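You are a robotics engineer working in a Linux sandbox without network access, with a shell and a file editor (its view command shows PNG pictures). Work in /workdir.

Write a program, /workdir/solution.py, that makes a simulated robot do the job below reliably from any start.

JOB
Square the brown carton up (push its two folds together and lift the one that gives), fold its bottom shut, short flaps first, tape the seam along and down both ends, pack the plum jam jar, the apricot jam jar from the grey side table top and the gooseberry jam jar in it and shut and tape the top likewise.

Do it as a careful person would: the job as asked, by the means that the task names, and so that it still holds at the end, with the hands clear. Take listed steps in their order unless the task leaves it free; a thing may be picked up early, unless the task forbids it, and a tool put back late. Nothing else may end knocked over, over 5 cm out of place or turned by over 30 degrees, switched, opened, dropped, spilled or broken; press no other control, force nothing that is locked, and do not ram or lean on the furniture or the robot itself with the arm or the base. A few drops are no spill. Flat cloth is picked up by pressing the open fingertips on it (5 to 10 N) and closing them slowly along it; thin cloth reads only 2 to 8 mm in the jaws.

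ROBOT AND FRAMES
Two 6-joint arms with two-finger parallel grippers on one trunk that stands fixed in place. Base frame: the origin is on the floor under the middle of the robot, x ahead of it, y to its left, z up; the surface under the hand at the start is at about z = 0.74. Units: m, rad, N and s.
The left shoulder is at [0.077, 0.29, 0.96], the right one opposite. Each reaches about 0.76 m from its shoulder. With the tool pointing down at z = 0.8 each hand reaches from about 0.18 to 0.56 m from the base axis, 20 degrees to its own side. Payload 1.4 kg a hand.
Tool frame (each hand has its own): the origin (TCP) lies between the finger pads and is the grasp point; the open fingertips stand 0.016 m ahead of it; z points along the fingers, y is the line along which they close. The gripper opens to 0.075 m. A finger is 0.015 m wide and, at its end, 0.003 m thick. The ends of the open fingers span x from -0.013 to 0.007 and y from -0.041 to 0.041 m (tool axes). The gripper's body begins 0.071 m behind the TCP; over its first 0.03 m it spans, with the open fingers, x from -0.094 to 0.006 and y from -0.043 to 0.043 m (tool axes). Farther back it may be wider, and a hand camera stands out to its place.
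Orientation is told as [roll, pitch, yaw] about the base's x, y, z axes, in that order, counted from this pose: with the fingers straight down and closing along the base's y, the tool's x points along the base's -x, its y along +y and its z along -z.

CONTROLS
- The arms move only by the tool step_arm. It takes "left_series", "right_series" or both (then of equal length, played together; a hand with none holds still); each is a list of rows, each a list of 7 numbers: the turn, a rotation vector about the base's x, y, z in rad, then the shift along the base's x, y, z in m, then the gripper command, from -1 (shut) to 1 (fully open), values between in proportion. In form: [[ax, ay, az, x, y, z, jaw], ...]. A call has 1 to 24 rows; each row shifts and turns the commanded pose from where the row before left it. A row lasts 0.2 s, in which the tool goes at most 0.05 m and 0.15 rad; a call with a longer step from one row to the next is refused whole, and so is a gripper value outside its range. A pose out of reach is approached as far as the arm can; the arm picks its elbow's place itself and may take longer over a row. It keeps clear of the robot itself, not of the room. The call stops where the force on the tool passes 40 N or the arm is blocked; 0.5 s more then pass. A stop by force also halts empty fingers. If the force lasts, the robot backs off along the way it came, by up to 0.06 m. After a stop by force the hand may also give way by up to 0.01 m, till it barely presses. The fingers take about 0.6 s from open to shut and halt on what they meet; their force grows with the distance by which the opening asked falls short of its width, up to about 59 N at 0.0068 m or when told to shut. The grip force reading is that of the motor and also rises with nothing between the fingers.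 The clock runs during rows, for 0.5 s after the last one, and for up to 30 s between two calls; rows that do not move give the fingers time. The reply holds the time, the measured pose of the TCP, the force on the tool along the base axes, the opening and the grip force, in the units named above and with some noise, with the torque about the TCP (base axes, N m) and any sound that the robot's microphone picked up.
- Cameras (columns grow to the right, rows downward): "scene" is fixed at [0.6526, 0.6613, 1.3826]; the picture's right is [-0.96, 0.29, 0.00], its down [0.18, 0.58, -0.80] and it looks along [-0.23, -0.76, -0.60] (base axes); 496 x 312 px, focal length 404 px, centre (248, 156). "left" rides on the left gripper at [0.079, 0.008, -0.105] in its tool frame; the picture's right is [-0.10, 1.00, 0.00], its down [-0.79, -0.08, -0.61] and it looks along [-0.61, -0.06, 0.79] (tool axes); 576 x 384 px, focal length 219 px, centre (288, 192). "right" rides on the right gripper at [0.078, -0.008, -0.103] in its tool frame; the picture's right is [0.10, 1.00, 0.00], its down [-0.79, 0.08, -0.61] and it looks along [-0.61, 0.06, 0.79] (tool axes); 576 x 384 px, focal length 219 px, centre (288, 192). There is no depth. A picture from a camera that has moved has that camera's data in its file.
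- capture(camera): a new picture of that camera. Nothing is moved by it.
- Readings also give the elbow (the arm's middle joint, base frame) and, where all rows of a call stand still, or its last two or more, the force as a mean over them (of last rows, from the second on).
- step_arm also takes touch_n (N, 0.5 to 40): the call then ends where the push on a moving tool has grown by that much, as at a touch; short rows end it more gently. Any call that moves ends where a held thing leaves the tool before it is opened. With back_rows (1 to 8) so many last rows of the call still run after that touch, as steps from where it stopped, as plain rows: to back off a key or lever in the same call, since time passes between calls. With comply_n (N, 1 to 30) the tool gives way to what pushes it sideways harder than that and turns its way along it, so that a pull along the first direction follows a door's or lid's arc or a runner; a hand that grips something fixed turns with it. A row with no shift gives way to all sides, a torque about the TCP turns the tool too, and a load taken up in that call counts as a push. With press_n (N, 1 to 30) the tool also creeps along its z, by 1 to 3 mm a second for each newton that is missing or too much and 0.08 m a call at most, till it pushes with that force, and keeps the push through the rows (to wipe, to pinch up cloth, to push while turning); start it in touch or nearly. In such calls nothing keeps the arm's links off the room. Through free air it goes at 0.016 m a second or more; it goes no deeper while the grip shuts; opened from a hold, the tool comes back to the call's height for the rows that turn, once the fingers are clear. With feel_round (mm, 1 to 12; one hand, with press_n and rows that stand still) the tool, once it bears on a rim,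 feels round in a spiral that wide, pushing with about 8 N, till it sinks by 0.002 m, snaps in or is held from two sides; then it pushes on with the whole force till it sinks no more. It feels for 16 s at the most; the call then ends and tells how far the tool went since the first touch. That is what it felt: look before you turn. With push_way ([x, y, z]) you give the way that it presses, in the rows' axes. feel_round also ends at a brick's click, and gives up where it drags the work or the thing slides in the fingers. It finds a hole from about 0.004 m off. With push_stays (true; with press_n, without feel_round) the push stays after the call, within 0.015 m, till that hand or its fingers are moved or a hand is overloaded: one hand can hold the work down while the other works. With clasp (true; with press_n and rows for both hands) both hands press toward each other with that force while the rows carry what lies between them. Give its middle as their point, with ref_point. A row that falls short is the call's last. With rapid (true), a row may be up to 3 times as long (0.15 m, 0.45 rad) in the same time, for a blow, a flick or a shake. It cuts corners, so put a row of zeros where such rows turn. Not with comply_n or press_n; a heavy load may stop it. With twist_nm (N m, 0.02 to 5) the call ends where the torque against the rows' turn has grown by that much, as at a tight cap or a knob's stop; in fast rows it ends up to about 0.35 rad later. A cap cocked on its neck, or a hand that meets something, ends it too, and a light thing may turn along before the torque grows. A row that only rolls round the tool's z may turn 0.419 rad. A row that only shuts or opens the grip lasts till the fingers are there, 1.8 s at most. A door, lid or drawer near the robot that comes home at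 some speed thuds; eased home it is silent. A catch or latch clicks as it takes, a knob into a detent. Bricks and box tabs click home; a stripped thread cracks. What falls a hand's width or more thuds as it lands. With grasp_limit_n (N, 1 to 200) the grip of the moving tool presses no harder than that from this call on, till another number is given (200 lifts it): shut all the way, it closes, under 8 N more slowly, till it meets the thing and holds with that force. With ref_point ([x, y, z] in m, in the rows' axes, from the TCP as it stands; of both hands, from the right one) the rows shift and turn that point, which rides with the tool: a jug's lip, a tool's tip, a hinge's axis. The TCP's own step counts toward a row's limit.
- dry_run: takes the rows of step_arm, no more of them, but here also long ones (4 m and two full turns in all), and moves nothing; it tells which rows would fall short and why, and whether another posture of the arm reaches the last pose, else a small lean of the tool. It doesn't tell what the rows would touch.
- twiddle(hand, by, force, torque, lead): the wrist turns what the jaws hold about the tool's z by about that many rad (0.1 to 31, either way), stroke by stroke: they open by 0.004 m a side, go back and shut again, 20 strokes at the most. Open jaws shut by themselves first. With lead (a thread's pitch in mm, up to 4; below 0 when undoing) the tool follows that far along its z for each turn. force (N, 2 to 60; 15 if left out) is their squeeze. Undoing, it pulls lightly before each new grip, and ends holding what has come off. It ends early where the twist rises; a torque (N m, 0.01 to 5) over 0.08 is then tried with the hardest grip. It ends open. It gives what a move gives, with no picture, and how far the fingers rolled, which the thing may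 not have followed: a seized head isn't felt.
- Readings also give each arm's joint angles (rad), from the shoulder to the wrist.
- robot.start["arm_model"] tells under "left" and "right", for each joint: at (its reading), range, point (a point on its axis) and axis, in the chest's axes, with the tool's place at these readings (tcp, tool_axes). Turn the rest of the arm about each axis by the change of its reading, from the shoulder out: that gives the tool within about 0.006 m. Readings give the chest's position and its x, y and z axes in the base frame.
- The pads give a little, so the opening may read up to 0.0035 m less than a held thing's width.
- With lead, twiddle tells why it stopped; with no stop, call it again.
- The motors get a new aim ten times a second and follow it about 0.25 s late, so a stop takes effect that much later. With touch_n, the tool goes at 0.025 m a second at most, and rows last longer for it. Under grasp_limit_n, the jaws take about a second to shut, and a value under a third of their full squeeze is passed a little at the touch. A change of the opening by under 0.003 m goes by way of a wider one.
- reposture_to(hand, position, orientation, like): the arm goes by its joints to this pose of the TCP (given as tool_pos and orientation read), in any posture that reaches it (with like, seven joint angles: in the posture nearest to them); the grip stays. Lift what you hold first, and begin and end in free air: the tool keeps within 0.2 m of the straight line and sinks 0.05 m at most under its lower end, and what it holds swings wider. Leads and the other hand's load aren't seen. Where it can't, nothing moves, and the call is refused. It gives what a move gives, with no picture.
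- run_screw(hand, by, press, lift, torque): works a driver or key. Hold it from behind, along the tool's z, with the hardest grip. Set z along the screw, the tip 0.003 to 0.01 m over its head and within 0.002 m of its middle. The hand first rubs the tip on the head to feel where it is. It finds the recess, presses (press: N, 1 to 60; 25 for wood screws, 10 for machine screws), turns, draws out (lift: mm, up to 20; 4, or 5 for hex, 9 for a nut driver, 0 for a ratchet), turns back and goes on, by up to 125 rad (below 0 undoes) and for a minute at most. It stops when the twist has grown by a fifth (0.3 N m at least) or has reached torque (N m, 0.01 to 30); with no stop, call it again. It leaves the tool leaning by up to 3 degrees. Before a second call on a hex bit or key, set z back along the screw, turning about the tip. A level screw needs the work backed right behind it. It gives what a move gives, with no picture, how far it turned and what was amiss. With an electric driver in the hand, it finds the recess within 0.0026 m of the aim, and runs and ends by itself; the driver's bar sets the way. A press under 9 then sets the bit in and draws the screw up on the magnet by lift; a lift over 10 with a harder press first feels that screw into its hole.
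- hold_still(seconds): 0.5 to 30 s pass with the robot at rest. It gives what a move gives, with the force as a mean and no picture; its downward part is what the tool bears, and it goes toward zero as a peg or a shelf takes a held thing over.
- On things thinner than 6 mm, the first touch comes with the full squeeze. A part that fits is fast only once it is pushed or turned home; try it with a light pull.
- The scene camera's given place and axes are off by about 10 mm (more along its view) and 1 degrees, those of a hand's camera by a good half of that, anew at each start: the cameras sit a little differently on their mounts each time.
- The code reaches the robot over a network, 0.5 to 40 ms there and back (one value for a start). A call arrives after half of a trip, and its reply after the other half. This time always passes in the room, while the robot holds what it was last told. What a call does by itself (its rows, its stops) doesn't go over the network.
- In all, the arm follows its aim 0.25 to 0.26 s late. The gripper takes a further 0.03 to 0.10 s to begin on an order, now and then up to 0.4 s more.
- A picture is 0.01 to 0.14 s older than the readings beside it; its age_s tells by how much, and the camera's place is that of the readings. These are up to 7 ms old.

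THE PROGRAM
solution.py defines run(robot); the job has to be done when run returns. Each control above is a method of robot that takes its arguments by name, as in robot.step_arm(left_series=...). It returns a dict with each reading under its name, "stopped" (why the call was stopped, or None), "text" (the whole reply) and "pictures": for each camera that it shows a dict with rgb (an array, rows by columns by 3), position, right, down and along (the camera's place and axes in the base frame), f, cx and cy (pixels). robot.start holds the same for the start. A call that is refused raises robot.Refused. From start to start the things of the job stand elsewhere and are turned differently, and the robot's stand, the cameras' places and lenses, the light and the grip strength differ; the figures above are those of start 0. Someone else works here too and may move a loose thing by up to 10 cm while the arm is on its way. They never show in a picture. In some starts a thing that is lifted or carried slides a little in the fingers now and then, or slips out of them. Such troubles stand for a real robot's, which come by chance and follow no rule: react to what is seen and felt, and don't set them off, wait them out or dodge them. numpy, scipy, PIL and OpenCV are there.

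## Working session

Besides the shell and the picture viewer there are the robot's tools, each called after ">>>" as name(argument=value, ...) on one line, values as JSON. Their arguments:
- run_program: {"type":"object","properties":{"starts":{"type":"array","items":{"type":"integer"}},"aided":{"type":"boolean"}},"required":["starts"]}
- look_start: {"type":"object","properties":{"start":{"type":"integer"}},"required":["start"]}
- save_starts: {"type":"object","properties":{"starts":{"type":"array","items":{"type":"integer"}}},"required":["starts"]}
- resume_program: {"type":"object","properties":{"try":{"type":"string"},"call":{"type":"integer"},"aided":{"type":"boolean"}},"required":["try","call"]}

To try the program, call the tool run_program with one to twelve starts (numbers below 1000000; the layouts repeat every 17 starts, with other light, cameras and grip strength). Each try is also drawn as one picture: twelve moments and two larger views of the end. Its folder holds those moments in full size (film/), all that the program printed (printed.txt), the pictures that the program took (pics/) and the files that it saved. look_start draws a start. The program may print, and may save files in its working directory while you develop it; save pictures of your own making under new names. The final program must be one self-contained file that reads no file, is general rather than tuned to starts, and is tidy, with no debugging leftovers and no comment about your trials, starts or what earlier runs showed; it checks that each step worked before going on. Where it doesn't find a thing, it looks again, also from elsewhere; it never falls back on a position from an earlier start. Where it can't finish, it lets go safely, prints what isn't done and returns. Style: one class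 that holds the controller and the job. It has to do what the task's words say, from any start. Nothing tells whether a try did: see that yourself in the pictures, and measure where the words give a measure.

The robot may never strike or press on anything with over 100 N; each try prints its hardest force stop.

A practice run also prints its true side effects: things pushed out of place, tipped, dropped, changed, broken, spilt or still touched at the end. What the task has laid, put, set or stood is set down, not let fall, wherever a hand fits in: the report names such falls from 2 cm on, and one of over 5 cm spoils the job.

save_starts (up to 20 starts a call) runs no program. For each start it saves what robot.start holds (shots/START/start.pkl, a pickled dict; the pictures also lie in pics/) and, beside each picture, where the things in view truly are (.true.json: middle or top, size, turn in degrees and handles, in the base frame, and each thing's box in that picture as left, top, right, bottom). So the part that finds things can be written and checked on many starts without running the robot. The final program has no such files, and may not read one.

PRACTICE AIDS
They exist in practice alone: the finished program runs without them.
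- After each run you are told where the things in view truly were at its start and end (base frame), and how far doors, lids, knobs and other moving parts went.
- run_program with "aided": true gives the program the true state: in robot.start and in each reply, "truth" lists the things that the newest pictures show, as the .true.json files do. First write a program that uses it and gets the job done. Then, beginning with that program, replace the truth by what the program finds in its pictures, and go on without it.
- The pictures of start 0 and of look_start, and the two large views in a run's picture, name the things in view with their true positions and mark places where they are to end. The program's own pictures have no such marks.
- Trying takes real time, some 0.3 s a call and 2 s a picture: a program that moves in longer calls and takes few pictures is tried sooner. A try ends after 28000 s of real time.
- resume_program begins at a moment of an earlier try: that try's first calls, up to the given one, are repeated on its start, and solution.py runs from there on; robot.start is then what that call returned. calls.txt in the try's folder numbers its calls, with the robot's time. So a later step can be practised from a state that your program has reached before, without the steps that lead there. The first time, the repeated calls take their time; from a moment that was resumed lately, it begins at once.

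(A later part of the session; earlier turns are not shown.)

```bash
cd /workdir; cat src/d_carton.py src/e_flaps.py
```

```text
    # ------------------------------------------------------------ squaring and turning the carton

    def at(self, *local):
        return self.origin + self.axes @ vec(*local)

    def feel(self, hand, p, R, point):
        """Press lightly on what lies at a pose. Returns how much higher it is than thought."""
        self.go(**{hand: [(p + 0.005 * UP, R)]}, step=0.008)
        self.go(**{hand: [(p - 0.001 * UP, R)]}, step=0.002, pushes={hand: -3 * UP}, rest=1)
        high = -self.lag(hand, point)[2] - 0.001
        self.go(**{hand: [(p + (high + 0.005) * UP, R)]}, step=0.003, pushes={hand: np.zeros(3)}); print('feel',hand,'%.1f'%(high*1000))
        return np.clip(high, -0.006, 0.008)

    def plan_hook(self, angles, other):
        """Poses at which the lower right finger comes to the free fold and has it at each angle, and that fingertip."""
        u, v = self.axes[:, 0], self.axes[:, 1]
        radii = np.interp(angles, np.radians([20, 60]), [0.135, 0.122])
        arc = np.stack([-LONG / 2 - radii * np.cos(angles) - CARD * np.sin(angles), 0 * angles,
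                        CARD + radii * np.sin(angles) - CARD * np.cos(angles)], 1)
        arc = np.vstack([arc[0] + (-0.02, 0, 0.035), arc[0] + (-0.02, 0, -0.003), arc])
        azimuth, tilt, roll, across = grid(bearing(u) + np.arange(-0.6, 0.61, 0.1), np.arange(0.3, 1.0, 0.05),
                                           (-np.pi / 2, np.pi / 2), (-0.02, -0.01, 0, 0.01))
        R = leaning(azimuth, tilt, roll)
        tip = TIP - np.sign(R[:, 2, 1, None]) * Y * 0.0315
        offset = across[:, None] * v - 0.01 * np.abs(R[:, :, 0] @ u)[:, None] * u - spin(R, tip)
        hook = self.origin + arc @ self.axes.T + offset[:, None]
        cost = 0.8 * np.abs(azimuth - bearing(u)) + np.abs(tilt - 0.7) + 5 * np.abs(across + 0.01)
        i = self.choose('the free fold', 'right', hook, R[:, None], cost, width=0.06, tips=False, ignore=['carton'],
                        enough=0.015, other=other)
        print('hook',azimuth[i]-bearing(u),tilt[i],across[i])
        return hook[i], R[i], tip[i]

    def plan_pin(self):
        """The pose at which the shut left fingertips touch the edge of the upper short flap."""
        v = self.axes[:, 1]
        azimuth, tilt, roll = grid(bearing(v) + np.arange(-0.3, 0.31, 0.05), np.arange(0.55, 1.0, 0.05), (-np.pi / 2, np.pi / 2))
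        R = leaning(azimuth, tilt, roll)
        edge = self.at(-0.02, -0.114, 0.008) - (np.abs(v @ R[:, :, :2]) @ (0.01, 0.003))[:, None] * v - R @ TIP
        i = self.choose('the lower flap', 'left', edge[:, None] + np.array([0.03 * UP + 0.012 * v, -0.009 * v, 0.012 * v]), R[:, None],
                        2 * np.abs(azimuth - bearing(v)) + 2 * tilt, tips=False, ignore=['carton', 'arm'], enough=0.003)
        print('pin',azimuth[i]-bearing(v),tilt[i])
        return edge[i], R[i]

    def pin_lower_layer(self, edge, R):
        """Set the left fingertips on the narrow strip of the lower flap that the upper one leaves bare.
        Returns how far the carton was pushed along."""
        v = self.axes[:, 1]
        if self.opening > 0.12:
            self.travel('left', edge - 0.015 * v + 0.02 * UP, R, jaw=-1.0)
            self.go(left=[(edge - 0.008 * v + 0.002 * UP, R), (edge + 0.004 * v + 0.002 * UP, R), (edge + 0.004 * v - 0.004 * UP, R)], step=0.004)
            self.stay(3, pushes={'left': -7 * UP})
            return 0 * v
        self.travel('left', edge + 0.014 * v + 0.03 * UP, R, jaw=-1.0)
        edge = edge + self.feel('left', edge + 0.014 * v + 0.0052 * UP, R, TIP) * UP
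        for attempt in range(3):
            self.go(left=[(edge - 0.009 * v + 0.011 * UP, R), (edge - 0.009 * v, R)], step=0.005)
            self.settle('left', within=0.0007, tries=3); self.show('left')
            self.go(left=[(edge + 0.003 * v, R)], step=0.002)
            self.settle('left', tries=2); self.show('left'); self.spy('left')
            self.go(left=[(edge + 0.0045 * v - 0.004 * UP, R)], step=0.0015); self.show('left')
            self.stay(4, pushes={'left': -7 * UP + 0.7 * v}); self.show('left'); self.spy('left')
            sunk = 0.004 + self.lag('left')[2]; print('sunk',sunk)
            if 0 < sunk < 0.0048:
                return 0.004 * (attempt + 1) * v
            self.stay(2, pushes={'left': np.zeros(3)})
            self.shift('left', 0.012 * UP - 0.003 * v, step=0.004)
            edge = edge + 0.004 * v
        raise Slipped('the lower flap could not be held')

    def push_fold(self):
        """Hold the lower layer, lift the free fold and push it toward the other one, so far that it springs back to square."""
        u, v, pin = self.axes[:, 0], self.axes[:, 1], self.plan_pin()
        angles = self.opening + (np.radians(135) - self.opening) * vec(0, 0.03, 0.08, 0.14, 0.22, 0.33, 0.44, 0.55, 0.66, 0.78, 0.89, 1)
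        hook, R, tip = self.plan_hook(angles, self.posture('left', *pin)); show=lambda:(self.show('right',pt=tip),self.show('left'))
        self.travel('right', hook[0], R, jaw=0.6)
        if self.opening < 0.12:
            hook = hook + self.feel('right', hook[1], R, tip) * UP
        hook = [(p, R) for p in hook]
        self.go(right=[(hook[1][0] + 0.003 * UP, R)], step=0.005)
        self.settle('right', tries=2)
        self.pin_lower_layer(*pin)
        self.go(right=hook[2:3], step=0.003)
        self.stay(3, pushes={'right': 3 * u}); show()
        self.go(right=hook[3:6], step=0.004); show(); self.spy('left')
        self.go(right=hook[6:9], step=0.006, pushes={'right': 1.5 * u}); show(); self.spy('left')
        self.go(right=hook[9:], step=0.01, pushes={'right': 1.5 * (u - UP)}); show()
        self.robot.hold_still(seconds=20)
        self.go(right=hook[-2:1 + np.searchsorted(angles, 1.4):-1], step=0.015, pushes={'right': np.zeros(3)})
        self.shift('right', -0.04 * u + 0.02 * UP)
        self.stay(2, pushes={'left': np.zeros(3)})
        self.shift('left', -0.03 * v + 0.02 * UP, step=0.008)
        self.opening = np.pi / 2

    def square_up(self):
        for _ in range(2):
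            if self.opening < 0.12:
                self.place_flat()
            self.push_fold()
            self.refind_carton(); self.ck('opened')
            if self.opening > np.radians(82):
                return
        raise Unfinished('the carton could not be squared up')

    def middle(self):
        return self.at(-SHORT / 2 * np.cos(self.opening), 0, CARD + SHORT / 2 * np.sin(self.opening))

    def panel(self, name):
        """Middle of a flap's crease (or of a wall), and the directions along, outward and to its inner face."""
        origin, axes = carton_panels(self.opening, self.flaps)[name][:2]
        return self.at(*origin), self.axes @ axes

    def corners(self):
        panels = carton_panels(self.opening, self.flaps).values()
        local = np.vstack([origin + np.transpose(grid(*zip(low, high))) @ axes.T for origin, axes, low, high in panels])
        return self.origin + local @ self.axes.T

    def flap_grips(self, hand, name):
        """Poses at which the fingers can pinch a flap by its edge, and their costs."""
        crease, axes = self.panel(name)
        along, out, inner = axes.T
        askew, flip, aside = (a[:, None] for a in grid(np.arange(-0.9, 0.91, 0.1), (-1, 1), (-0.03, 0, 0.03)))
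        p, R = crease + 0.055 * out + aside * along, frame(np.tan(askew) * along - out, y=flip * inner)
        shape = hand_balls(hand, 0.056)
        free = (self.carton_distance(p[:, None] + shape[:, :3] @ np.swapaxes(R, 1, 2)) - shape[:, 3]).min(1) > 0.003
        return p[free], R[free], (0.5 * np.abs(askew) + 3 * np.abs(aside))[free, 0]

    def carry_carton(self, end, spot, direction):
        """Take the carton by a flap of one end and stand it with that end up, at a spot, its long side in a direction."""
        middle, corners = self.middle(), self.corners()
        out = self.axes[:, 1] * (1 if end == 'top' else -1)
        rise = np.arccos(np.clip(out[2], -1, 1)) * unit(np.cross(out, UP))
        risen = vec(0, 0.25, 0.5, 0.75, 1, 1, 1)[:, None]
        lift = vec(0, 0.012, 0.025, 0.03, 0.03, 0.02, 0) * (1 if out[2] < 0.7 else 0.5)
        nearest = (direction - bearing(turn(rise) @ self.axes[:, 0]) + np.pi / 2) % np.pi - np.pi / 2
        holds = [(wall, 0.0) for wall in WALLS]
        if abs(out[2]) < 0.5:
            holds += product([max(WALLS, key=lambda wall: self.panel(wall)[0][2])], (0.15, 0.3, 0.45, 0.6))
        plans = []
        for yaw, moved in product((nearest, nearest - np.sign(nearest) * np.pi), (vec(0, 0, 0, 0.2, 0.6, 1, 1), vec(0, 0.1, 0.4, 0.7, 0.9, 1, 1))):
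            M = turn(moved[:, None] * yaw * UP) @ turn(risen * rise)
            swung = (corners - middle) @ np.swapaxes(M, 1, 2)
            centres = middle + moved[:, None] * (vec(*spot[:2], 0) - middle)
            centres[:, 2] = TABLE + lift - swung[..., 2].min(1)
            squeeze = min([0.015] + [distance(centres[1:, None] + swung[1:]).min() for distance in self.obstacles.values()])
            for hand, (wall, ahead) in product(HANDS, holds):
                p, R, cost = self.flap_grips(hand, (wall, end))
                places, turns = centres + spin(M, p[:, None] - middle), M @ R[:, None]
                ends = places[:, [0, -1]] - 0.042 * turns[:, [0, -1]][..., 2]
                backed = eased(hand, ends, turns[:, [0, -1]])
                backed[:, 0], turns[:, 0] = (turn(ahead * unit(rise)) @ a[:, 0] for a in (backed, turns))
                places = np.concatenate([ends[:, :1], places, ends[:, 1:]], 1)
                turns = np.concatenate([backed[:, :1], turns, backed[:, 1:]], 1)
                score, i = self.best(hand, places, turns, cost + 0.2 * abs(yaw) + 0.4 * (wall in WALLS[1::2])
                                     + 2 * ahead - 30 * squeeze, 0.05, ignore=['carton', 'arm'])
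                if i is not None:
                    plans.append((score, hand, list(zip(places[i], turns[i])), M[-1], centres[-1], (wall, ahead, yaw, moved[2], cost[i], squeeze)))
        if not plans:
            raise Unfinished('no flap to carry the carton by is in reach')
        score, hand, path, M, centre, why = max(plans, key=lambda plan: plan[0]); print('carry',hand,'%.2f'%score,why[0],f(np.array(why[1:]),3))
        self.park(OTHER[hand])
        self.travel(hand, *path[0], jaw=0.5)
        self.go(**{hand: path[1:2]}, step=0.01)
        self.stay(6, jaws={hand: -1.0})
        self.go(**{hand: path[2:-2]}, step=0.012, swing=0.06)
        self.go(**{hand: path[-2:-1]}, step=0.005)
        self.stay(5, jaws={hand: 0.5})
        self.go(**{hand: path[-1:]}, step=0.01)
        self.origin, self.axes = centre + M @ (self.origin - middle), M @ self.axes

    def turn_over(self):
        """Lift the carton between two fingertips on its long sides, below and beside its centre of gravity,
        so that it swings most of the way round, and roll it down onto its bottom."""
        top, way = self.seam()
        across, spot = np.cross(way, UP), vec(*top[:2], TABLE)
        stages = np.array([(0.04, 0.046, 0.018, 0), (0.04, 0.046, 0, 0), (0.065, 0.202, 0, 0.5), (0.065, 0.186, 0, 0.5),
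                           (0.015, 0.181, 0, 0.75), (-0.04, 0.155, 0, 1), (-0.045, 0.122, 0, 1), (-0.045, 0.122, 0.022, 1)])
        pivots = spot + stages[:, :1] * way + stages[:, 1:2] * UP
        paths, other, toward = {}, None, {'left': -across, 'right': across}
        for hand in HANDS:
            R = leaning(*grid(np.arange(-np.pi, np.pi, 0.15), np.arange(0.5, 1.5, 0.1), np.arange(-np.pi, np.pi, np.pi / 6)))
            shape = hand_balls(hand, 0)
            R = R[(((shape[:, :3] - TIP) @ np.swapaxes(R, 1, 2)) @ toward[hand] + shape[:, 3]).max(1) < -0.004]
            k, rolled = grid(np.arange(len(R)), (0, -0.3, 0.3, -0.6, 0.6))
            R = turn(rolled[:, None, None] * stages[:, 3:] * across) @ R[k, None]
            off = SHORT / 2 + CARD + 0.008 * np.abs(R[..., 0] @ across) + stages[:, 2]
            p = pivots - off[..., None] * toward[hand] - R @ TIP
            cost = np.abs(R[:, 0, :, 2] @ toward[hand] - 0.75) + 2 * np.abs(np.abs(R[:, 0, :, 0] @ across) - 0.3) + np.abs(rolled)
            i = self.choose('a long wall', hand, p, R, cost, ignore=['carton'] + ['arm'] * (other is None), other=other)
            paths[hand], other = list(zip(p[i], R[i])), self.posture(hand, p[i], R[i]); print('tip',hand,rolled[i],f(R[i,0,:,2]@np.column_stack([way,across,UP]),2),f(R[i,0,:,1]@np.column_stack([way,across,UP]),2))
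        for hand in HANDS:
            self.travel(hand, *paths[hand][0], jaw=-1.0)
        self.go(**{h: paths[h][1:2] for h in HANDS}, step=0.006)
        self.settle(*HANDS, within=0.003, tries=2)
        self.stay(4, pushes={h: 4 * toward[h] for h in HANDS}); self.show(*HANDS)
        self.go(**{h: paths[h][2:3] for h in HANDS}, step=0.008, rest=5); self.show(*HANDS); self.spy('left')
        self.go(**{h: paths[h][3:-1] for h in HANDS}, step=0.006, rest=1); self.show(*HANDS); self.spy('left')
        self.stay(2, pushes={h: np.zeros(3) for h in HANDS})
        self.go(**{h: paths[h][-1:] for h in HANDS}, step=0.008)
        M = turn(np.pi * across)
        self.origin, self.axes = spot + M @ (self.origin - top), M @ self.axes

    # ------------------------------------------------------------ flaps

    def seam(self):
        """Middle of the upper face, and the direction along it from the right hand's end to the left hand's."""
        along = self.axes[:, 0]
        return self.middle() + (DEEP + CARD) / 2 * UP, along * np.sign(along @ (shoulder('left') - self.middle()))

    def upper_flaps(self):
        """The short flaps and the long flaps that are uppermost, each by the hand that folds it."""
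        end, way = 'top' if self.axes[2, 1] > 0 else 'bottom', self.seam()[1]
        short = sorted(('left', 'right'), key=lambda wall: self.panel(wall)[1][:, 2] @ way)
        long = sorted(('front', 'back'), key=lambda wall: self.panel(wall)[1][:, 2] @ np.cross(way, UP))
        return [{hand: (wall, end) for hand, wall in zip(HANDS, walls)} for walls in (short, long)]

    def flap_axes(self, name, angle):
        return self.axes @ carton_panels(self.opening, {name: angle})[name][1]

    def plan_stroke(self, hand, name, angles, aside, leans, cost, other=None, radius=0.057, widths=PADS_APART):
        """Poses at which the outer pad holds a flap at each angle. The candidates (rows) lean ahead and sideways."""
        along, _, inward = self.panel(name[0])[1].T
        origin, axes = carton_panels(self.opening, {name: angles})[name][:2]
        _, out, inner = np.moveaxis(self.axes @ axes, -1, 0)
        ahead, sideways, flip = (np.broadcast_to(a, (len(cost), len(angles)))[..., None] for a in leans)
        R = frame(np.tan(ahead) * inward + np.tan(sideways) * along - UP, y=flip * (inward * np.cos(ahead) + UP * np.sin(ahead)))
        lead = CARD / 2 + 0.008 * np.abs(np.sum(R[..., 0] * inner, -1)) + 0.003 * np.maximum(-np.sum(flip * R[..., 1] * inner, -1), 0)
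        p = self.at(*origin) + radius * out + aside - lead[..., None] * inner - spin(R, TIP - flip * Y * np.reshape(widths, (-1, 1)) / 2)
        i = self.choose(f'the {" ".join(name)} flap', hand, p, R, cost, PADS_APART, 0.006, tips=False, other=other,
                        ignore=['arm'] if other is None else [])
        print('stroke',hand,name,f(np.r_[ahead[i,-1],sideways[i,-1],flip[i,-1]],1))
        return list(zip(p[i], R[i]))

    def straddle(self, plans):
        """Bring the fingers down wide on both sides of upright flaps, and narrow them for the stroke."""
        for hand, ((p, R), *_) in plans.items():
            self.travel(hand, p + 0.035 * UP, R, jaw=jaw_for(0.056))
        self.go(**{h: plan[:1] for h, plan in plans.items()}, step=0.007)
        if max((self.pose(h)[0] - self.aimed(h)[0]) @ UP for h in plans) > 0.008:
            raise Unfinished('a finger came down on the edge of a flap')
        self.settle(*plans)
        self.stay(3, jaws={h: jaw_for(PADS_APART) for h in plans})

    def strokes(self, names, angles, plans, force, steps):
        """Push flaps through planned steps. The hands wait for each other, and their sideways pushes cancel."""
        def needed(angle):
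            return force * np.interp(angle, np.radians([-5, 0, 6, 20]), [0, 0.2, 0.6, 1])

        def reached(hand, k):
            return angles[hand][k] - self.lag(hand) @ self.flap_axes(names[hand], angles[hand][k])[:, 2] / 0.057

        for k in steps:
            for attempt in range(5):
                pushes = {}
                for h in names:
                    was = reached(h, k - (attempt == 0))
                    push = self.exerted(h) @ self.flap_axes(names[h], was)[:, 2] + needed(angles[h][k]) - needed(was)
                    pushes[h] = np.clip(push, 0.6 * needed(angles[h][k]), 1.5 * force) * self.flap_axes(names[h], angles[h][k])[:, 2]
                if len(names) == 2:
                    h = max(names, key=lambda h: angles[h][k])
                    out, limit = self.flap_axes(names[h], angles[h][k])[:, 1], 0.45 * np.linalg.norm(pushes[h])
                    pushes[h] = pushes[h] + out * np.clip(-sum(pushes.values())[:2] @ out[:2] / (out[:2] @ out[:2] + 0.1), -limit, limit)
                    levers = {h: self.aimed(h)[0] + self.aimed(h)[1] @ TIP - self.middle() for h in names}
                    twist = sum(np.cross(levers[h], pushes[h])[2] for h in names)
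                    apart = sum(abs(levers[h] @ self.panel(names[h][0])[1][:, 2]) for h in names)
                    for h in names:
                        limit = 0.3 * np.linalg.norm(pushes[h])
                        pushes[h] = pushes[h] + np.cross(UP, self.panel(names[h][0])[1][:, 2]) * np.clip(twist / apart, -limit, limit)
                self.go(**{h: plans[h][k:k + 1] for h in names}, step=0.004, pushes=pushes)
                print('   ',k,*['%s %d>%d'%(h[0],np.degrees(angles[h][k]),np.degrees(reached(h,k)))+f(self.exerted(h)@self.flap_axes(names[h],reached(h,k)),1) for h in names],file=LOG)
                if all(reached(h, k) > angles[h][k] - 0.08 for h in names):
                    break
            else:
                raise Unfinished('a flap does not give')
            if k%4==2: self.look('left'); self.state()

    def fold_short(self):
        """Fold both short flaps at once. They spring half way back."""
        names = self.upper_flaps()[0]
        angles = np.radians([-5, 0, 6, 13, 20, 28, 37, 47, 58, 70, 80, 90, 99])
        before, plans, other = dict(self.flaps), {}, None
        self.flaps.update({name: np.maximum(angles, 0) for name in names.values()})
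        for hand in ('right', 'left'):
            ahead, sideways, flip = grid(np.arange(0.2, 1.05, 0.1) if hand == 'left' else [0.0], np.arange(-0.9, 0.91, 0.1), (-1, 1))
            aside = np.clip(0.05 * (self.opening - np.pi / 2), -0.01, 0.01) * self.panel(names[hand][0])[1][:, 0]
            plans[hand] = self.plan_stroke(hand, names[hand], angles, aside, (ahead[:, None], sideways[:, None], flip[:, None]),
                                           np.abs(ahead - 0.6) + 0.5 * np.abs(sideways), other)
            other = np.array([self.posture(hand, *pose) for pose in plans[hand]])
        self.flaps = before
        self.straddle(plans)
        self.strokes(names, {h: angles for h in HANDS}, plans, 4.5, range(1, len(angles)))
        self.go(**{h: plans[h][11:6:-1] + [(plans[h][7][0] + 0.015 * UP, plans[h][7][1])] for h in HANDS}, step=0.008,
                pushes={h: np.zeros(3) for h in HANDS})
        self.flaps.update({name: np.radians(56) for name in names.values()})

    def overfold(self, name):
        """Pinch a half folded short flap against its wall, so far that it springs back to shut."""
        along, _, inward = self.panel(name[0])[1].T
        angles = np.radians([40, 55, 70, 85, 100, 115, 130, 140, 155])
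        radii = vec(0.065, 0.06, 0.06, 0.06, 0.06, 0.058, 0.055, 0.052, 0.05)
        reach, heights = radii * np.sin(angles), radii * np.cos(angles) + 0.003
        widths = np.minimum(0.075, reach + CARD + vec(1, 1, 1, 1, 1, 0.01, 0.004, 0, 0))
        sideways, flip, ease = grid(np.arange(-0.3, 0.31, 0.1), (-1, 1), np.arange(0, 0.5, 0.1))
        R = frame(np.tan(sideways)[:, None] * along - UP, y=flip[:, None] * inward)[:, None]
        tips = (self.panel(name)[0] + (reach + CARD / 2)[:, None] * inward + heights[:, None] * UP
                + 0.035 * np.sign(R[..., 0] @ along)[..., None] * along)
        outward = unit(np.cross(tips - shoulder('right'), UP)) * (ease[:, None] * np.maximum(heights, 0) / heights[0])[..., None]
        R = turn(outward) @ R
        p = tips - spin(R, TIP + (flip[:, None] * widths / 2)[..., None] * Y)
        i = self.choose(f'the {" ".join(name)} flap', 'right', p, R, np.abs(sideways) + 0.7 * ease, 0.075, ignore=['carton'])
        path = list(zip(p[i], R[i])); print('pinch',sideways[i],flip[i],ease[i])
        self.travel('right', path[0][0] + 0.005 * UP, path[0][1], jaw=1.0)
        self.go(right=path[:1], step=0.008)
        self.settle('right')
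        self.go(right=path[1:5], step=0.005, pushes={'right': -3 * UP})
        for pose, width, force in zip(path[5:], widths[5:], (3, 3, 1.5, 1.5)):
            self.go(right=[pose], step=0.005, jaws={'right': jaw_for(width)}, pushes={'right': -force * UP}, rest=1)
        self.robot.hold_still(seconds=20)
        self.go(right=path[4:5], step=0.008, jaws={'right': 1.0}, pushes={'right': np.zeros(3)})
        self.go(right=[path[2], (path[0][0] + 0.005 * UP, path[0][1])], step=0.012)
        self.flaps[name] = np.pi / 2

    def fold_long(self, short=None):
        """Fold both long flaps, the near one ahead, and keep them down under the two fingertips of the left hand.
        A short flap that would spring up is first pressed down, till the near flap covers it."""
        names, way = self.upper_flaps()[1], self.seam()[1]
        near = np.radians([-5, 0, 6, 12, 18, 25, 33, 42, 50, 58, 66, 77, 88])
        far = np.radians([-5, 0, 6, 12, 18, 25, 33, 40, 42, 42, 43, 48, 55, 62, 69, 76, 83, 90])
        wait = len(near) if short else 0
        angles = {'right': np.r_[near, [np.pi / 2] * (wait + len(far) - len(near))], 'left': far}
        if short:
            self.flaps[short] = np.radians(104)
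        before, plans = dict(self.flaps), {}
        sense = np.sign(self.panel(names['left'][0])[1][:, 0] @ way)
        sideways, flip = grid(np.arange(0.4, 1.15, 0.1), (-1, 1))
        self.flaps.update({names['right']: np.maximum(angles['right'][wait:], 0), names['left']: np.maximum(far, 0)})
        plans['left'] = self.plan_stroke('left', names['left'], far, 0.065 * way,
                                         (0.0, -sense * sideways[:, None], flip[:, None]), np.abs(sideways - 0.9))
        other = np.array([self.aim['left']] * wait + [self.posture('left', *pose) for pose in plans['left']])
        self.flaps.update({names['right']: np.maximum(angles['right'], 0), names['left']: np.r_[np.zeros(wait), np.maximum(far, 0)]})
        ahead, sideways, flip = grid(np.arange(0.2, 1.05, 0.1), np.arange(-0.3, 0.71, 0.1), (-1, 1))
        share = np.interp(angles['right'], np.radians([0, 60]), [0.3, 1])
        plans['right'] = self.plan_stroke('right', names['right'], angles['right'], (0.01 if short else 0.037) * way,
                                          (ahead[:, None] * share, -sense * sideways[:, None], flip[:, None]),
                                          np.abs(ahead - 0.5) + np.abs(sideways - (0.4 if short else 0.2)), other, 0.054,
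                                          np.where(angles['right'] < np.pi / 2, PADS_APART, 0))
        if short:
            self.flaps.update({names['right']: np.maximum(near, 0) * (near < 0.9), names['left']: 0.0})
            pressing = self.plan_pressing(short, np.array([self.posture('right', *pose) for pose in plans['right'][:wait]]))
        self.flaps = before
        across = np.cross(way, UP)
        if short:
            self.flaps[short] = np.radians(56)
            self.travel('left', *pressing[0], jaw=-1.0)
            self.go(left=pressing[1:], step=0.005, pushes={'left': -5 * UP})
            self.stay(4, pushes={'left': -15 * UP - 2.5 * across}); self.show('left'); self.look('left'); self.state()
            self.flaps[short] = np.pi / 2
        moving = {h: names[h] for h in (('right',) if short else HANDS)}
        self.straddle({h: plans[h] for h in moving})
        self.strokes(moving, angles, plans, 7.0, range(1, len(near)))
        self.go(right=plans['right'][-1:], step=0.003, jaws={'right': -1.0}, pushes={'right': -9 * UP + 2 * across})
        self.flaps[names['right']] = np.pi / 2
        if short:
            self.go(left=pressing[:1], step=0.008, pushes={'left': np.zeros(3)})
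            self.straddle({'left': plans['left']})
            self.stay(3, pushes={'right': -17 * UP + 3.5 * across})
        self.strokes({'left': names['left']}, angles, plans, 7.0, range(len(near) - wait + bool(short), len(far) - 1))
        self.go(left=plans['left'][-1:], step=0.003, pushes={'left': -13 * UP}, rest=1); self.show(*HANDS); self.look('left'); self.state()
        self.flaps[names['left']] = np.pi / 2
        p, R = plans['right'][-1]
        self.go(right=[(p - 0.06 * R[:, 2], R)], step=0.01, pushes={'right': np.zeros(3)})
        p, R = plans['left'][-1]
        turns = turn(np.arange(0, 0.6, 0.05)[:, None] * unit(np.cross(R[:, 2], -UP))) @ R
        places = p + R @ TIP - turns @ TIP
        i = self.choose('the seam', 'left', places[:, None], turns[:, None], 3 * np.abs(turns[:, 2, 2] + 0.89), PADS_APART, ignore=['carton', 'arm']); print('steep',np.arccos(-turns[i,2,2]))
        self.go(left=[(places[i], turns[i])], swing=0.05); self.show('left'); self.look('left'); self.state()

    def plan_pressing(self, name, other):
        """Poses that take a half folded short flap down onto the jars under the shut fingers, clear of the other hand."""
        way, angles = self.seam()[1], np.radians([25, 50, 70, 90, 104])
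        tips = self.panel(name)[0] + 0.05 * self.flap_axes(name, angles)[..., 1] + 0.02 * np.cross(way, UP) + 0.005 * UP
        askew, tilt, roll = grid(np.arange(-0.3, 0.91, 0.15), np.arange(0.3, 0.9, 0.1), np.arange(-3, 3) * np.pi / 6)
        R = leaning(bearing(-way) + askew, tilt, roll)[:, None]
        p = tips[np.minimum(np.arange(len(other)) + 2, 4)] - R @ TIP
        i = self.choose(f'the {" ".join(name)} flap', 'left', p, R, 2 * np.abs(tilt - 0.45) + 0.3 * np.abs(askew - 0.3),
                        enough=0.012, tips=False, other=other)
        print('press',askew[i],tilt[i],roll[i])
        return [(tip - R[i, 0] @ TIP, R[i, 0]) for tip in tips]
```

```bash
cd /workdir; cat src/f_tape.py src/g_jars.py src/h_layout.py src/k_job.py
```

```text
    # ------------------------------------------------------------ the tape gun

    def note_gun(self, middle, axes):
        self.gun = middle, axes
        self.obstacles['gun'] = lambda P: gun_distance((P - middle) @ axes)

    def gun_grips(self, middles, axes):
        """Poses over and round the handle of a gun that lies in any number of ways."""
        return (middles + axes @ GUN_GRIP)[:, None] + vec(0.07, 0)[:, None] * UP, (axes @ GUN_IN_TOOL)[:, None]

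    def ready_gun(self):
        """Drag the gun by its roll till it lies out of the way, with its handle handy."""
        for _ in range(4):
            self.refind_gun()
            middle, axes = self.gun
            roll, outline = middle + axes @ ROLL, (GUN_BALLS[:, :3] - ROLL) @ axes.T
            x, y, angle = grid(np.arange(-0.15, 0.16, 0.03), np.arange(-0.15, 0.16, 0.03), np.arange(-1.95, 2, 0.15))
            by = np.column_stack([x, y, 0 * x])
            share = np.linspace(0.2, 1, 5)[:, None, None]
            swept = (roll + share * by)[:, :, None] + outline @ np.swapaxes(turn(share * angle[:, None] * UP), -1, -2)
            room = np.min([distance(swept) for name, distance in self.obstacles.items() if name != 'gun'], 0) - GUN_BALLS[:, 3]
            apart = (self.carton_distance(swept) - GUN_BALLS[:, 3]).min(2)
            cost = 3 * np.hypot(x, y) + 0.15 * np.abs(angle) + 10 * np.maximum(0.06 - apart[-1], 0)
            cost += 10 * np.maximum(0.16 - (self.off_station(swept[-1]) - GUN_BALLS[:, 3]).min(1), 0)
            cost += 9 * ((room.min((0, 2)) < 0.015) | (apart.min(0) < 0.02) | (self.inside_strip(roll + by) < 0.04))
            cost += 30 * np.maximum(0.015 - (trunk_distance(swept[-1] + 0.07 * UP) - GUN_BALLS[:, 3]).min(1), 0)
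            cost -= 0.5 * (np.hypot(x, y) + np.abs(angle) < 0.01)
            turned = turn(angle[:, None] * UP) @ axes
            i = self.choose('the tape gun', 'right', *self.gun_grips(roll + by - turned @ ROLL, turned), cost, 0.056, ignore=['gun', 'arm'])
            if np.hypot(x[i], y[i]) + abs(angle[i]) < 0.01:
                return
            self.drag('gun', roll + 0.025 * UP, by[i], angle[i], 4.0, 0.05, pinch=True)
            self.note_gun(roll + by[i] - turned[i] @ ROLL, turned[i])
        raise Unfinished('the tape gun could not be turned to hand')

    def take_gun(self):
        """Grip the lying gun by its handle and lift it."""
        middle, axes = self.gun
        grip, A = GUN_GRIP, GUN_IN_TOOL
        p, R = middle + axes @ grip, axes @ A.T
        self.travel('right', p + 0.07 * UP, R, jaw=0.5)
        self.go(right=[(p, R)], step=0.012)
        self.settle('right')
        self.stay(6, jaws={'right': -1.0})
        del self.obstacles['gun']
        self.held['right'] = {'weight': 4.0, 'middle': A @ (vec(0.03, -0.005, 0) - grip), 'point': A @ (ROLLER - grip),
                              'balls': np.column_stack([(GUN_BALLS[:, :3] - grip) @ A.T, GUN_BALLS[:, 3]]), 'grip': grip, 'axes': A}
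        self.shift('right', 0.06 * UP, step=0.008)

    def lay_gun(self, middle, axes):
        held = self.held['right']
        p, R = middle + axes @ held['grip'], axes @ held['axes'].T
        self.travel('right', p + 0.05 * UP, R)
        self.go(right=[(p + 0.001 * UP, R)], step=0.006)
        self.held['right'] = None
        self.stay(2, jaws={'right': -1.0})
        self.stay(4, jaws={'right': 0.5})
        self.shift('right', 0.07 * UP)
        self.note_gun(middle, axes)

    def gun_pose(self, roller, way, lean):
        """Tool pose with the roller at a place and the gun's handle raised by lean from the way it is drawn."""
        held = self.held['right']
        R = frame(np.cross(UP, way), x=-np.cos(lean) * way - np.sin(lean) * UP) @ held['axes'].T
        return roller - R @ held['point'], R

    def roller(self):
        p, R = self.pose('right')
        return p + R @ self.held['right']['point']

    def plan_steadying(self, top, way, gun_postures):
        """Poses that bring one pad of the left hand down on the far flap, clear of the passing gun."""
        across = np.cross(way, UP)
        azimuth, tilt, roll, along = grid(bearing(-across) + np.arange(-0.2, 0.91, 0.1), np.arange(0.6, 1.15, 0.1),
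                                          (-np.pi / 2, np.pi / 2), (0.0, 0.02, 0.04, 0.06, 0.075))
        R = leaning(azimuth, tilt, roll)
        upper = np.sign(R[:, 2, 1, None]) * Y * 0.0375
        p = top + along[:, None] * way + 0.052 * across - spin(R, TIP + upper)
        lower = (p + spin(R, TIP - upper * 1.1) - top) @ across - 0.01 * np.abs(R[:, :, 0] @ across)
        p = np.repeat(p[:, None], len(gun_postures), 1)
        i = self.choose('the far flap, beside the gun,', 'left', p, R[:, None], 9 * (lower < SHORT / 2 + CARD + 0.004) + 3 * np.abs(along - 0.04), 0.075, 0.02,
                        ignore=['carton'], other=gun_postures)
        print('steady',f(np.r_[azimuth[i]-bearing(-across),tilt[i],roll[i],along[i],lower[i]],3))
        return [(p[i, 0] + 0.02 * UP + 0.012 * across, R[i]), (p[i, 0] + 0.008 * UP, R[i]), (p[i, 0], R[i])]

    def tape_seam(self):
        """Draw one strip up the end wall, along the seam and down the other end wall."""
        top, way = self.seam()
        radius, half, press = ROLLER_RADIUS, LONG / 2 + CARD, 6.0

        def pose(x, z, lean):
            return self.gun_pose(top + x * way + z * UP, way, np.radians(lean))

        def draw(x, z, lean, push=None, step=0.005, rest=0, counter=None):
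            pushes = {} if push is None else {'right': push[0] * way + push[1] * UP}
            paths = {'right': [pose(x, z, lean)]}
            if counter is not None:
                pushes['left'], paths['left'] = counter[0] * way + counter[1] * UP, [self.aimed('left')]
            self.go(**paths, step=step, swing=0.05, pushes=pushes, rest=rest); Taper(self,top,way).rep('%d %d'%(x*1000,z*1000))
            return (self.roller() - top) @ way, (self.roller() - top) @ UP

        ahead = [(-0.03, radius, 90), (0.01, radius, 80), (0.05, radius, 68), (half, radius, 50), (half + radius, -0.05, 48), (half + 0.045, -0.03, 59)]
        steadying = self.plan_steadying(top, way, np.array([self.posture('right', *pose(*a)) for a in ahead]))
        start = -half - radius
        self.travel('right', *pose(start - 0.02, -0.05, 97))
        draw(start - 0.006, -0.05, 97)
        self.settle('right')
        draw(start, -0.05, 97, (press, 0), rest=4, counter=(-2, -19))
        wall = draw(start, -0.003, 97, (press, 1))[0]
        draw(wall + 0.002, radius + 0.008, 97, (1.2, 0), 0.003)
        edge = wall + radius - 0.004
        draw(edge + 0.006, radius + 0.008, 97, (0.3, 0), 0.003, counter=(0, -12))
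        draw(edge + 0.008, radius, 97, (0.3, -press), 0.002)
        level = draw(-0.03, radius, 90)[1]; self.ck('half')
        self.shift('left', -0.04 * self.aimed('left')[1][:, 2], step=0.008, pushes={'left': np.zeros(3)})
        self.travel('left', *steadying[0], jaw=1.0)
        self.go(left=steadying[1:], step=0.004)
        self.stay(3, pushes={'left': -11 * UP})
        x = draw(half - 0.022, level, 54)[0]
        x = draw(2 * half - 0.032 - x, level, 50)[0]; self.ck('edge')
        draw(x, level, 50, (0, -0.5), rest=2)
        draw(half + radius + 0.004, level, 48, (0, 0), 0.003)
        draw(half + radius + 0.004, -0.012, 47, (0, 0), 0.003)
        self.settle('right', within=0.002)
        draw(half + radius - 0.003, -0.014, 47, (-press, -0.5), 0.001, rest=2, counter=(3, -11))
        wall = draw(half + radius - 0.003, -0.055, 47, (-press, -1))[0]; self.ck('down')
        draw(wall, -0.055, 59)
        draw(wall + 0.006, -0.055, 59, (0, 0), 0.002, rest=2, counter=(0, -11))
        draw(wall + 0.04, -0.03, 59)
        self.go(left=steadying[1::-1], step=0.006, pushes={'left': np.zeros(3)})
        self.park('left')
        self.go(right=[pose(wall + 0.035, 0.05, 59), pose(0.0, 0.06, 65)], step=0.012, swing=0.05)

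    # ------------------------------------------------------------ the jars

    def note_jar(self, name, foot):
        self.jars[name] = foot
        self.obstacles[name] = lambda P: post_distance(P, foot, JAR_RADIUS, foot[2] + JAR_HEIGHT)

    def jar_grips(self, hand, feet, hold):
        """Poses over and round jars at some feet, with level jaws: the number of the foot, places, axes and cost."""
        tilt, height, short = hold
        k, askew = grid(np.arange(len(feet)), np.arange(-0.9, 0.91, 0.3) * (1 if tilt else 2))
        R = leaning(bearing(feet[k] - shoulder(hand)) + askew, tilt, 0)
        p = feet[k] - short * np.cross(R[:, :, 1], UP)
        return k, p[:, None] + (height + vec(0.055, 0))[:, None] * UP, R[:, None], 0.2 * np.abs(askew)

    def plan_take(self, hand, name, hold):
        _, p, R, cost = self.jar_grips(hand, self.jars[name][None], hold)
        score, i = self.best(hand, p, R, cost, 0.075, 0.012, ignore=[name, 'arm'])
        return score, None if i is None else (p[i], R[i, 0])

    def take_jar(self, hand, name, hold):
        """Go for a jar, make sure from above that it still stands there, and lift it."""
        for _ in range(3):
            take = self.plan_take(hand, name, hold)[1]
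            if take is None:
                break
            self.travel(hand, take[0][0], take[1], jaw=1.0)
            if self.refind_jar(name, hand) < 0.012:
                break
        take = self.plan_take(hand, name, hold)[1]
        if take is None:
            raise Slipped(f'the {name} jar has been moved')
        (above, around), R = take
        self.travel(hand, above, R)
        self.go(**{hand: [(around, R)]}, step=0.012)
        self.settle(hand, within=0.002)
        self.stay(5, jaws={hand: -1.0}); self.show(hand)
        if abs(self.width(hand) - 0.05) > 0.004:
            self.go(**{hand: [(around, R), (above, R)]}, jaws={hand: 1.0})
            raise Slipped(f'the fingers missed the {name} jar')
        foot = (self.jars[name] - around) @ R
        middle = foot + JAR_HEIGHT / 2 * R[2]
        self.held[hand] = {'weight': 1.0, 'middle': middle, 'point': foot, 'balls': np.array([(*middle, 0.036)])}
        del self.obstacles[name]
        self.go(**{hand: [(above, R)]}, step=0.012); self.show(hand)

    def release_jar(self, hand, name, foot, width):
        self.held[hand] = None
        self.stay(2, jaws={hand: -1.0}); self.show(hand)
        self.stay(3, jaws={hand: jaw_for(width)})
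        self.note_jar(name, foot)

    def move_jar(self, name, spots, costs):
        """Stand a jar on the best of some spots."""
        plans = []
        for hand, hold in product(HANDS, HOLDS):
            score, take = self.plan_take(hand, name, hold)
            if take:
                k, p, R, cost = self.jar_grips(hand, spots, hold)
                more, i = self.best(hand, p, R, cost + costs[k], 0.075, ignore=[name, 'arm'])
                if i is not None:
                    plans.append((score + more - 0.3 * hold[0], hand, hold, spots[k[i]], p[i], R[i, 0]))
        if not plans:
            raise Unfinished(f'the {name} jar is out of reach')
        score, hand, hold, spot, (above, around), R = max(plans, key=lambda plan: plan[0]); print('move',name,hand,hold[0],f(self.jars[name],3),f(spot,3),'%.2f'%score)
        self.park(OTHER[hand])
        self.take_jar(hand, name, hold)
        self.travel(hand, above, R)
        self.go(**{hand: [(around, R)]}, step=0.008)
        self.release_jar(hand, name, spot, 0.075)
        self.go(**{hand: [(above, R)]})

    def free_spots(self, name):
        """Places on the table where a jar has room."""
        origin, axes, low, high = self.strip
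        spots = origin + np.transpose(grid(*(np.arange(a + 0.04, b - 0.03, 0.025) for a, b in zip(low, high)), [0.0])) @ axes.T
        middles = spots + 0.03 * UP
        room = [distance(middles) for other, distance in self.obstacles.items() if other != name] + [self.carton_distance(middles)]
        return spots[np.min(room, 0) > 0.055]

    def plan_packing(self, slot):
        """How high to hold a jar, and poses that take it over the flaps and down into its slot."""
        (top, way), (along, aside, facing) = self.seam(), slot
        across = np.cross(way, UP)
        foot = vec(*top[:2], TABLE + 2 * CARD) + along * way + aside * across
        inside = foot + 0.3 * (vec(*top[:2], foot[2]) + 0.02 * way - foot)
        height, ease, askew = grid((0.056, 0.061, 0.066), (0.1, 0.2, 0.3), (-0.1, 0, 0.1))
        feet = np.array([inside + 0.177 * UP, inside + 0.13 * UP, inside + 0.09 * UP, foot + 0.045 * UP, foot])
        R = frame(-UP, x=turn((facing + askew)[:, None] * UP) @ way)[:, None]
        R = eased('right', feet, R, (ease[:, None] * vec(1, 0.4, 0, 0, 0))[..., None])
        p = feet + height[:, None, None] * R[..., 2] * -1
        i = self.choose('the inside of the carton', 'right', p, R, 30 * height + ease + np.abs(askew), 0.06, 0.008, ignore=['arm'])
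        return height[i], list(zip(p[i], R[i])), foot

    def pack_jar(self, name, slot):
        height, path, foot = self.plan_packing(slot); print('pack',name,height)
        if self.plan_take('right', name, (0.0, height, 0))[1] is None:
            spots = self.free_spots(name)
            reach = np.linalg.norm((spots - shoulder('right'))[:, :2], axis=1)
            spots = spots[(reach > 0.28) & (reach < 0.47)]
            tight = np.min([distance(spots + 0.03 * UP) for distance in (*self.obstacles.values(), self.carton_distance)], 0)
            self.move_jar(name, spots, np.linalg.norm(spots - self.jars[name], axis=1) - 12 * np.minimum(tight, 0.1))
        self.park('left')
        self.take_jar('right', name, (0.0, height, 0))
        self.travel('right', *path[0])
        self.settle('right', within=0.002)
        self.go(right=path[1:-1], step=0.01)
        self.settle('right', within=0.0015); self.show('right')
        self.go(right=path[-1:], step=0.007)
        self.release_jar('right', name, foot, 0.06)
        self.go(right=path[-2:0:-1], step=0.015)

    # ------------------------------------------------------------ making room

    def note_leaflet(self, foot, axes):
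        self.leaflet = foot, axes
        self.obstacles['leaflet'] = lambda P: leaflet_distance((P - foot) @ axes)

    def flat_outline(self):
        return self.origin + np.transpose(grid(np.linspace(-0.24, 0.1, 5), np.linspace(-0.118, 0.118, 3), [0.01])) @ self.axes.T

    def note_strip(self):
        """The part of the table that is sure to be there: where the things lie, up to the leaflet's foot."""
        foot, axes = self.leaflet
        things = (np.vstack([self.flat_outline(), *self.jars.values(), self.gun[0]]) - foot) @ axes
        left = np.sign((shoulder('left') - foot) @ axes[:, 0])
        ends = things[:, 0].min() - (0.07 if left > 0 else 0.25), things[:, 0].max() + (0.25 if left > 0 else 0.07)
        self.strip = foot, axes, vec(ends[0], things[:, 1].min() - 0.01), vec(ends[1], 0.03)

    def inside_strip(self, P):
        foot, axes, low, high = self.strip
        return -box_distance(((P - foot) @ axes)[..., :2], low, high)

    def plan_station(self):
        """Where both hands can work on the standing carton: at the right arm's best reach, its seam toward the left
        shoulder, well on the table and with room for the gun before the leaflet."""
        angles = np.radians(np.arange(15, 43))
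        spots = (shoulder('right') + 0.42 * np.array([heading(a) for a in angles])) * (1, 1, 0) + TABLE * UP
        ways = unit((shoulder('left') - spots) * (1, 1, 0))
        inside = self.inside_strip(spots + LONG / 2 * ways)
        room = self.obstacles['leaflet'](spots - 0.25 * ways + 0.16 * UP)
        i = np.argmin(np.abs(angles - 0.5) + 10 * np.maximum(0.015 - inside, 0) + 10 * np.maximum(0.04 - room, 0))
        self.station = spots[i], bearing(ways[i]); print('station',np.degrees(angles[i]),f(spots[i],3),'inside %.3f room %.3f'%(inside[i],room[i]))

    def off_station(self, P):
        """Level distance from the place of the standing carton."""
        half = vec(LONG, SHORT) / 2
        return box_distance(((P - self.station[0]) @ turn(self.station[1] * UP))[..., :2], -half, half)

    def plan_flat(self):
        """The shift and turn that bring the flat carton far enough from the trunk to be squared and stood up."""
        x, y, angle = grid(np.arange(-0.1, 0.31, 0.01), np.arange(-0.2, 0.21, 0.01), np.arange(-0.4, 0.41, 0.1))
        by = np.column_stack([x, y, 0 * x])
        place = self.origin + by
        outline = place[:, None] + (self.flat_outline() - self.origin) @ np.swapaxes(turn(angle[:, None] * UP), 1, 2)
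        room = np.minimum(self.obstacles['leaflet'](outline) - 0.03, self.obstacles['gun'](outline) - 0.01).min(1)
        room = np.minimum(room, self.obstacles['gun'](outline[:, 1]) - 0.06)
        beyond = np.max([np.linalg.norm((place - shoulder(h))[:, :2], axis=1) for h in HANDS], 0) - 0.7
        cost = (np.hypot(x, y) + 0.15 * np.abs(angle) + 4 * np.maximum(0.46 - place[:, 0], 0) + 4 * np.maximum(beyond, 0)
                + 20 * np.maximum(-room, 0) + 20 * np.maximum(-self.inside_strip(outline).min(1), 0))
        return by[cost.argmin()], angle[cost.argmin()]

    def clear_jars(self, by, angle):
        """Stand the jars aside that are where the carton will be dragged, squared or worked on."""
        places = [(self.origin + share * by, turn(share * angle * UP) @ self.axes) for share in (0, 0.5, 1)]
        zones = [(*place, vec(-0.24, -0.118), vec(0.1, 0.118)) for place in places[:2]]
        zones += [(*places[2], vec(-0.32, -0.14), vec(0.17, 0.14))]
        zones += [(self.station[0], turn(self.station[1] * UP), vec(-0.25, -0.19), vec(0.25, 0.15))]

        def room(P):
            return np.min([box_distance(((P - origin) @ axes)[..., :2], low, high) for origin, axes, low, high in zones], 0)

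        def clear(name):
            spots = self.free_spots(name)
            tight = np.min([distance(spots + 0.03 * UP) for other, distance in self.obstacles.items() if other != name], 0)
            costs = 3 * np.linalg.norm(spots - self.jars[name], axis=1) - 10 * np.minimum(tight, 0.075)
            costs += np.where(room(spots) < 0.045, 2 + 8 * np.maximum(np.linalg.norm(spots - shoulder('left'), axis=1) - 0.65, 0), 0)
            self.move_jar(name, spots, costs)

        for _ in range(12):
            in_way = [name for name in JARS if room(self.jars[name]) < 0.03]
            if not in_way:
                return
            free = [name for name in in_way if any(self.plan_take(h, name, hold)[1] for h in HANDS for hold in HOLDS)]
            name = max(free or in_way, key=lambda name: np.linalg.norm(self.jars[name] - shoulder('left')))
            self.attempt(lambda: clear(name), name)
        raise Unfinished('the jars could not be cleared away')

    def place_flat(self):
        for _ in range(4):
            by, angle = self.plan_flat()
            self.clear_jars(by, angle)
            if np.linalg.norm(by) + 0.2 * abs(angle) < 0.025:
                return
            point, M = self.at(0.02, 0, 0.01), turn(angle * UP)
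            self.drag('carton', point, by + M @ (point - self.origin) + self.origin - point, angle, 4.0, 0.075)
            self.origin, self.axes = self.origin + by, M @ self.axes
            self.refind_flat()
        raise Unfinished('the flat carton could not be dragged into reach')

    # ------------------------------------------------------------ the job

    def attempt(self, step, name):
        """Do a step with a jar. If it slips or has been moved, look for it. Tells whether the step was done."""
        try:
            step()
            return True
        except Slipped as slip:
            print(slip)
            hand = next((h for h in HANDS if self.held[h]), None)
            if hand:
                self.held[hand] = None
                self.shift(hand, 0.04 * UP, jaws={hand: 1.0})
            self.refind_jar(name, hand or 'right')
            return False

    def stand_at_station(self, end):
        for _ in range(4):
            self.refind_carton()
            upright = self.axes[2, 1] * (1 if end == 'top' else -1) > 0.9
            askew = (bearing(self.axes[:, 0]) - self.station[1] + np.pi / 2) % np.pi - np.pi / 2
            if upright and np.linalg.norm((self.middle() - self.station[0])[:2]) < 0.012 and abs(askew) < 0.06:
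                return
            self.carry_carton(end, *self.station)
        raise Unfinished(f'the carton could not be stood {end} up')

    def shut_and_tape(self, packed):
        self.fold_short()
        self.refind_carton(); self.ck('short')
        short = self.upper_flaps()[0]
        for hand in ('right',) if packed else ('right', 'left'):
            self.park('left')
            self.overfold(short[hand])
            self.refind_carton()
        self.ready_gun(); self.ck('overfolded')
        self.fold_long(short['left'] if packed else None)
        self.refind_carton(('right', 'right')); self.ck('long')
        resting = self.gun
        self.take_gun()
        self.tape_seam()
        self.lay_gun(*resting)
        self.refind_carton(); self.ck('taped')

    def work(self, stage=0):
        if stage < 1:
            self.note_strip()
            self.plan_station()
            self.ready_gun()
            self.place_flat(); self.ck('placed')
        if stage < 2:
            self.square_up(); self.ck('squared')
        if stage < 3:
            self.stand_at_station('bottom'); self.ck('standing')
        if stage < 4:
            self.shut_and_tape(False)
        if stage < 5:
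            self.turn_over()
            self.stand_at_station('top'); self.ck('flipped')
        if stage < 6:
            for name, slot in zip(JARS, SLOTS):
                if not any(self.attempt(lambda: self.pack_jar(name, slot), name) for _ in range(5)):
                    raise Unfinished(f'the {name} jar could not be packed')
            self.refind_carton(); self.ck('packed')
        self.shut_and_tape(True)
        for hand in HANDS:
            self.park(hand)
```

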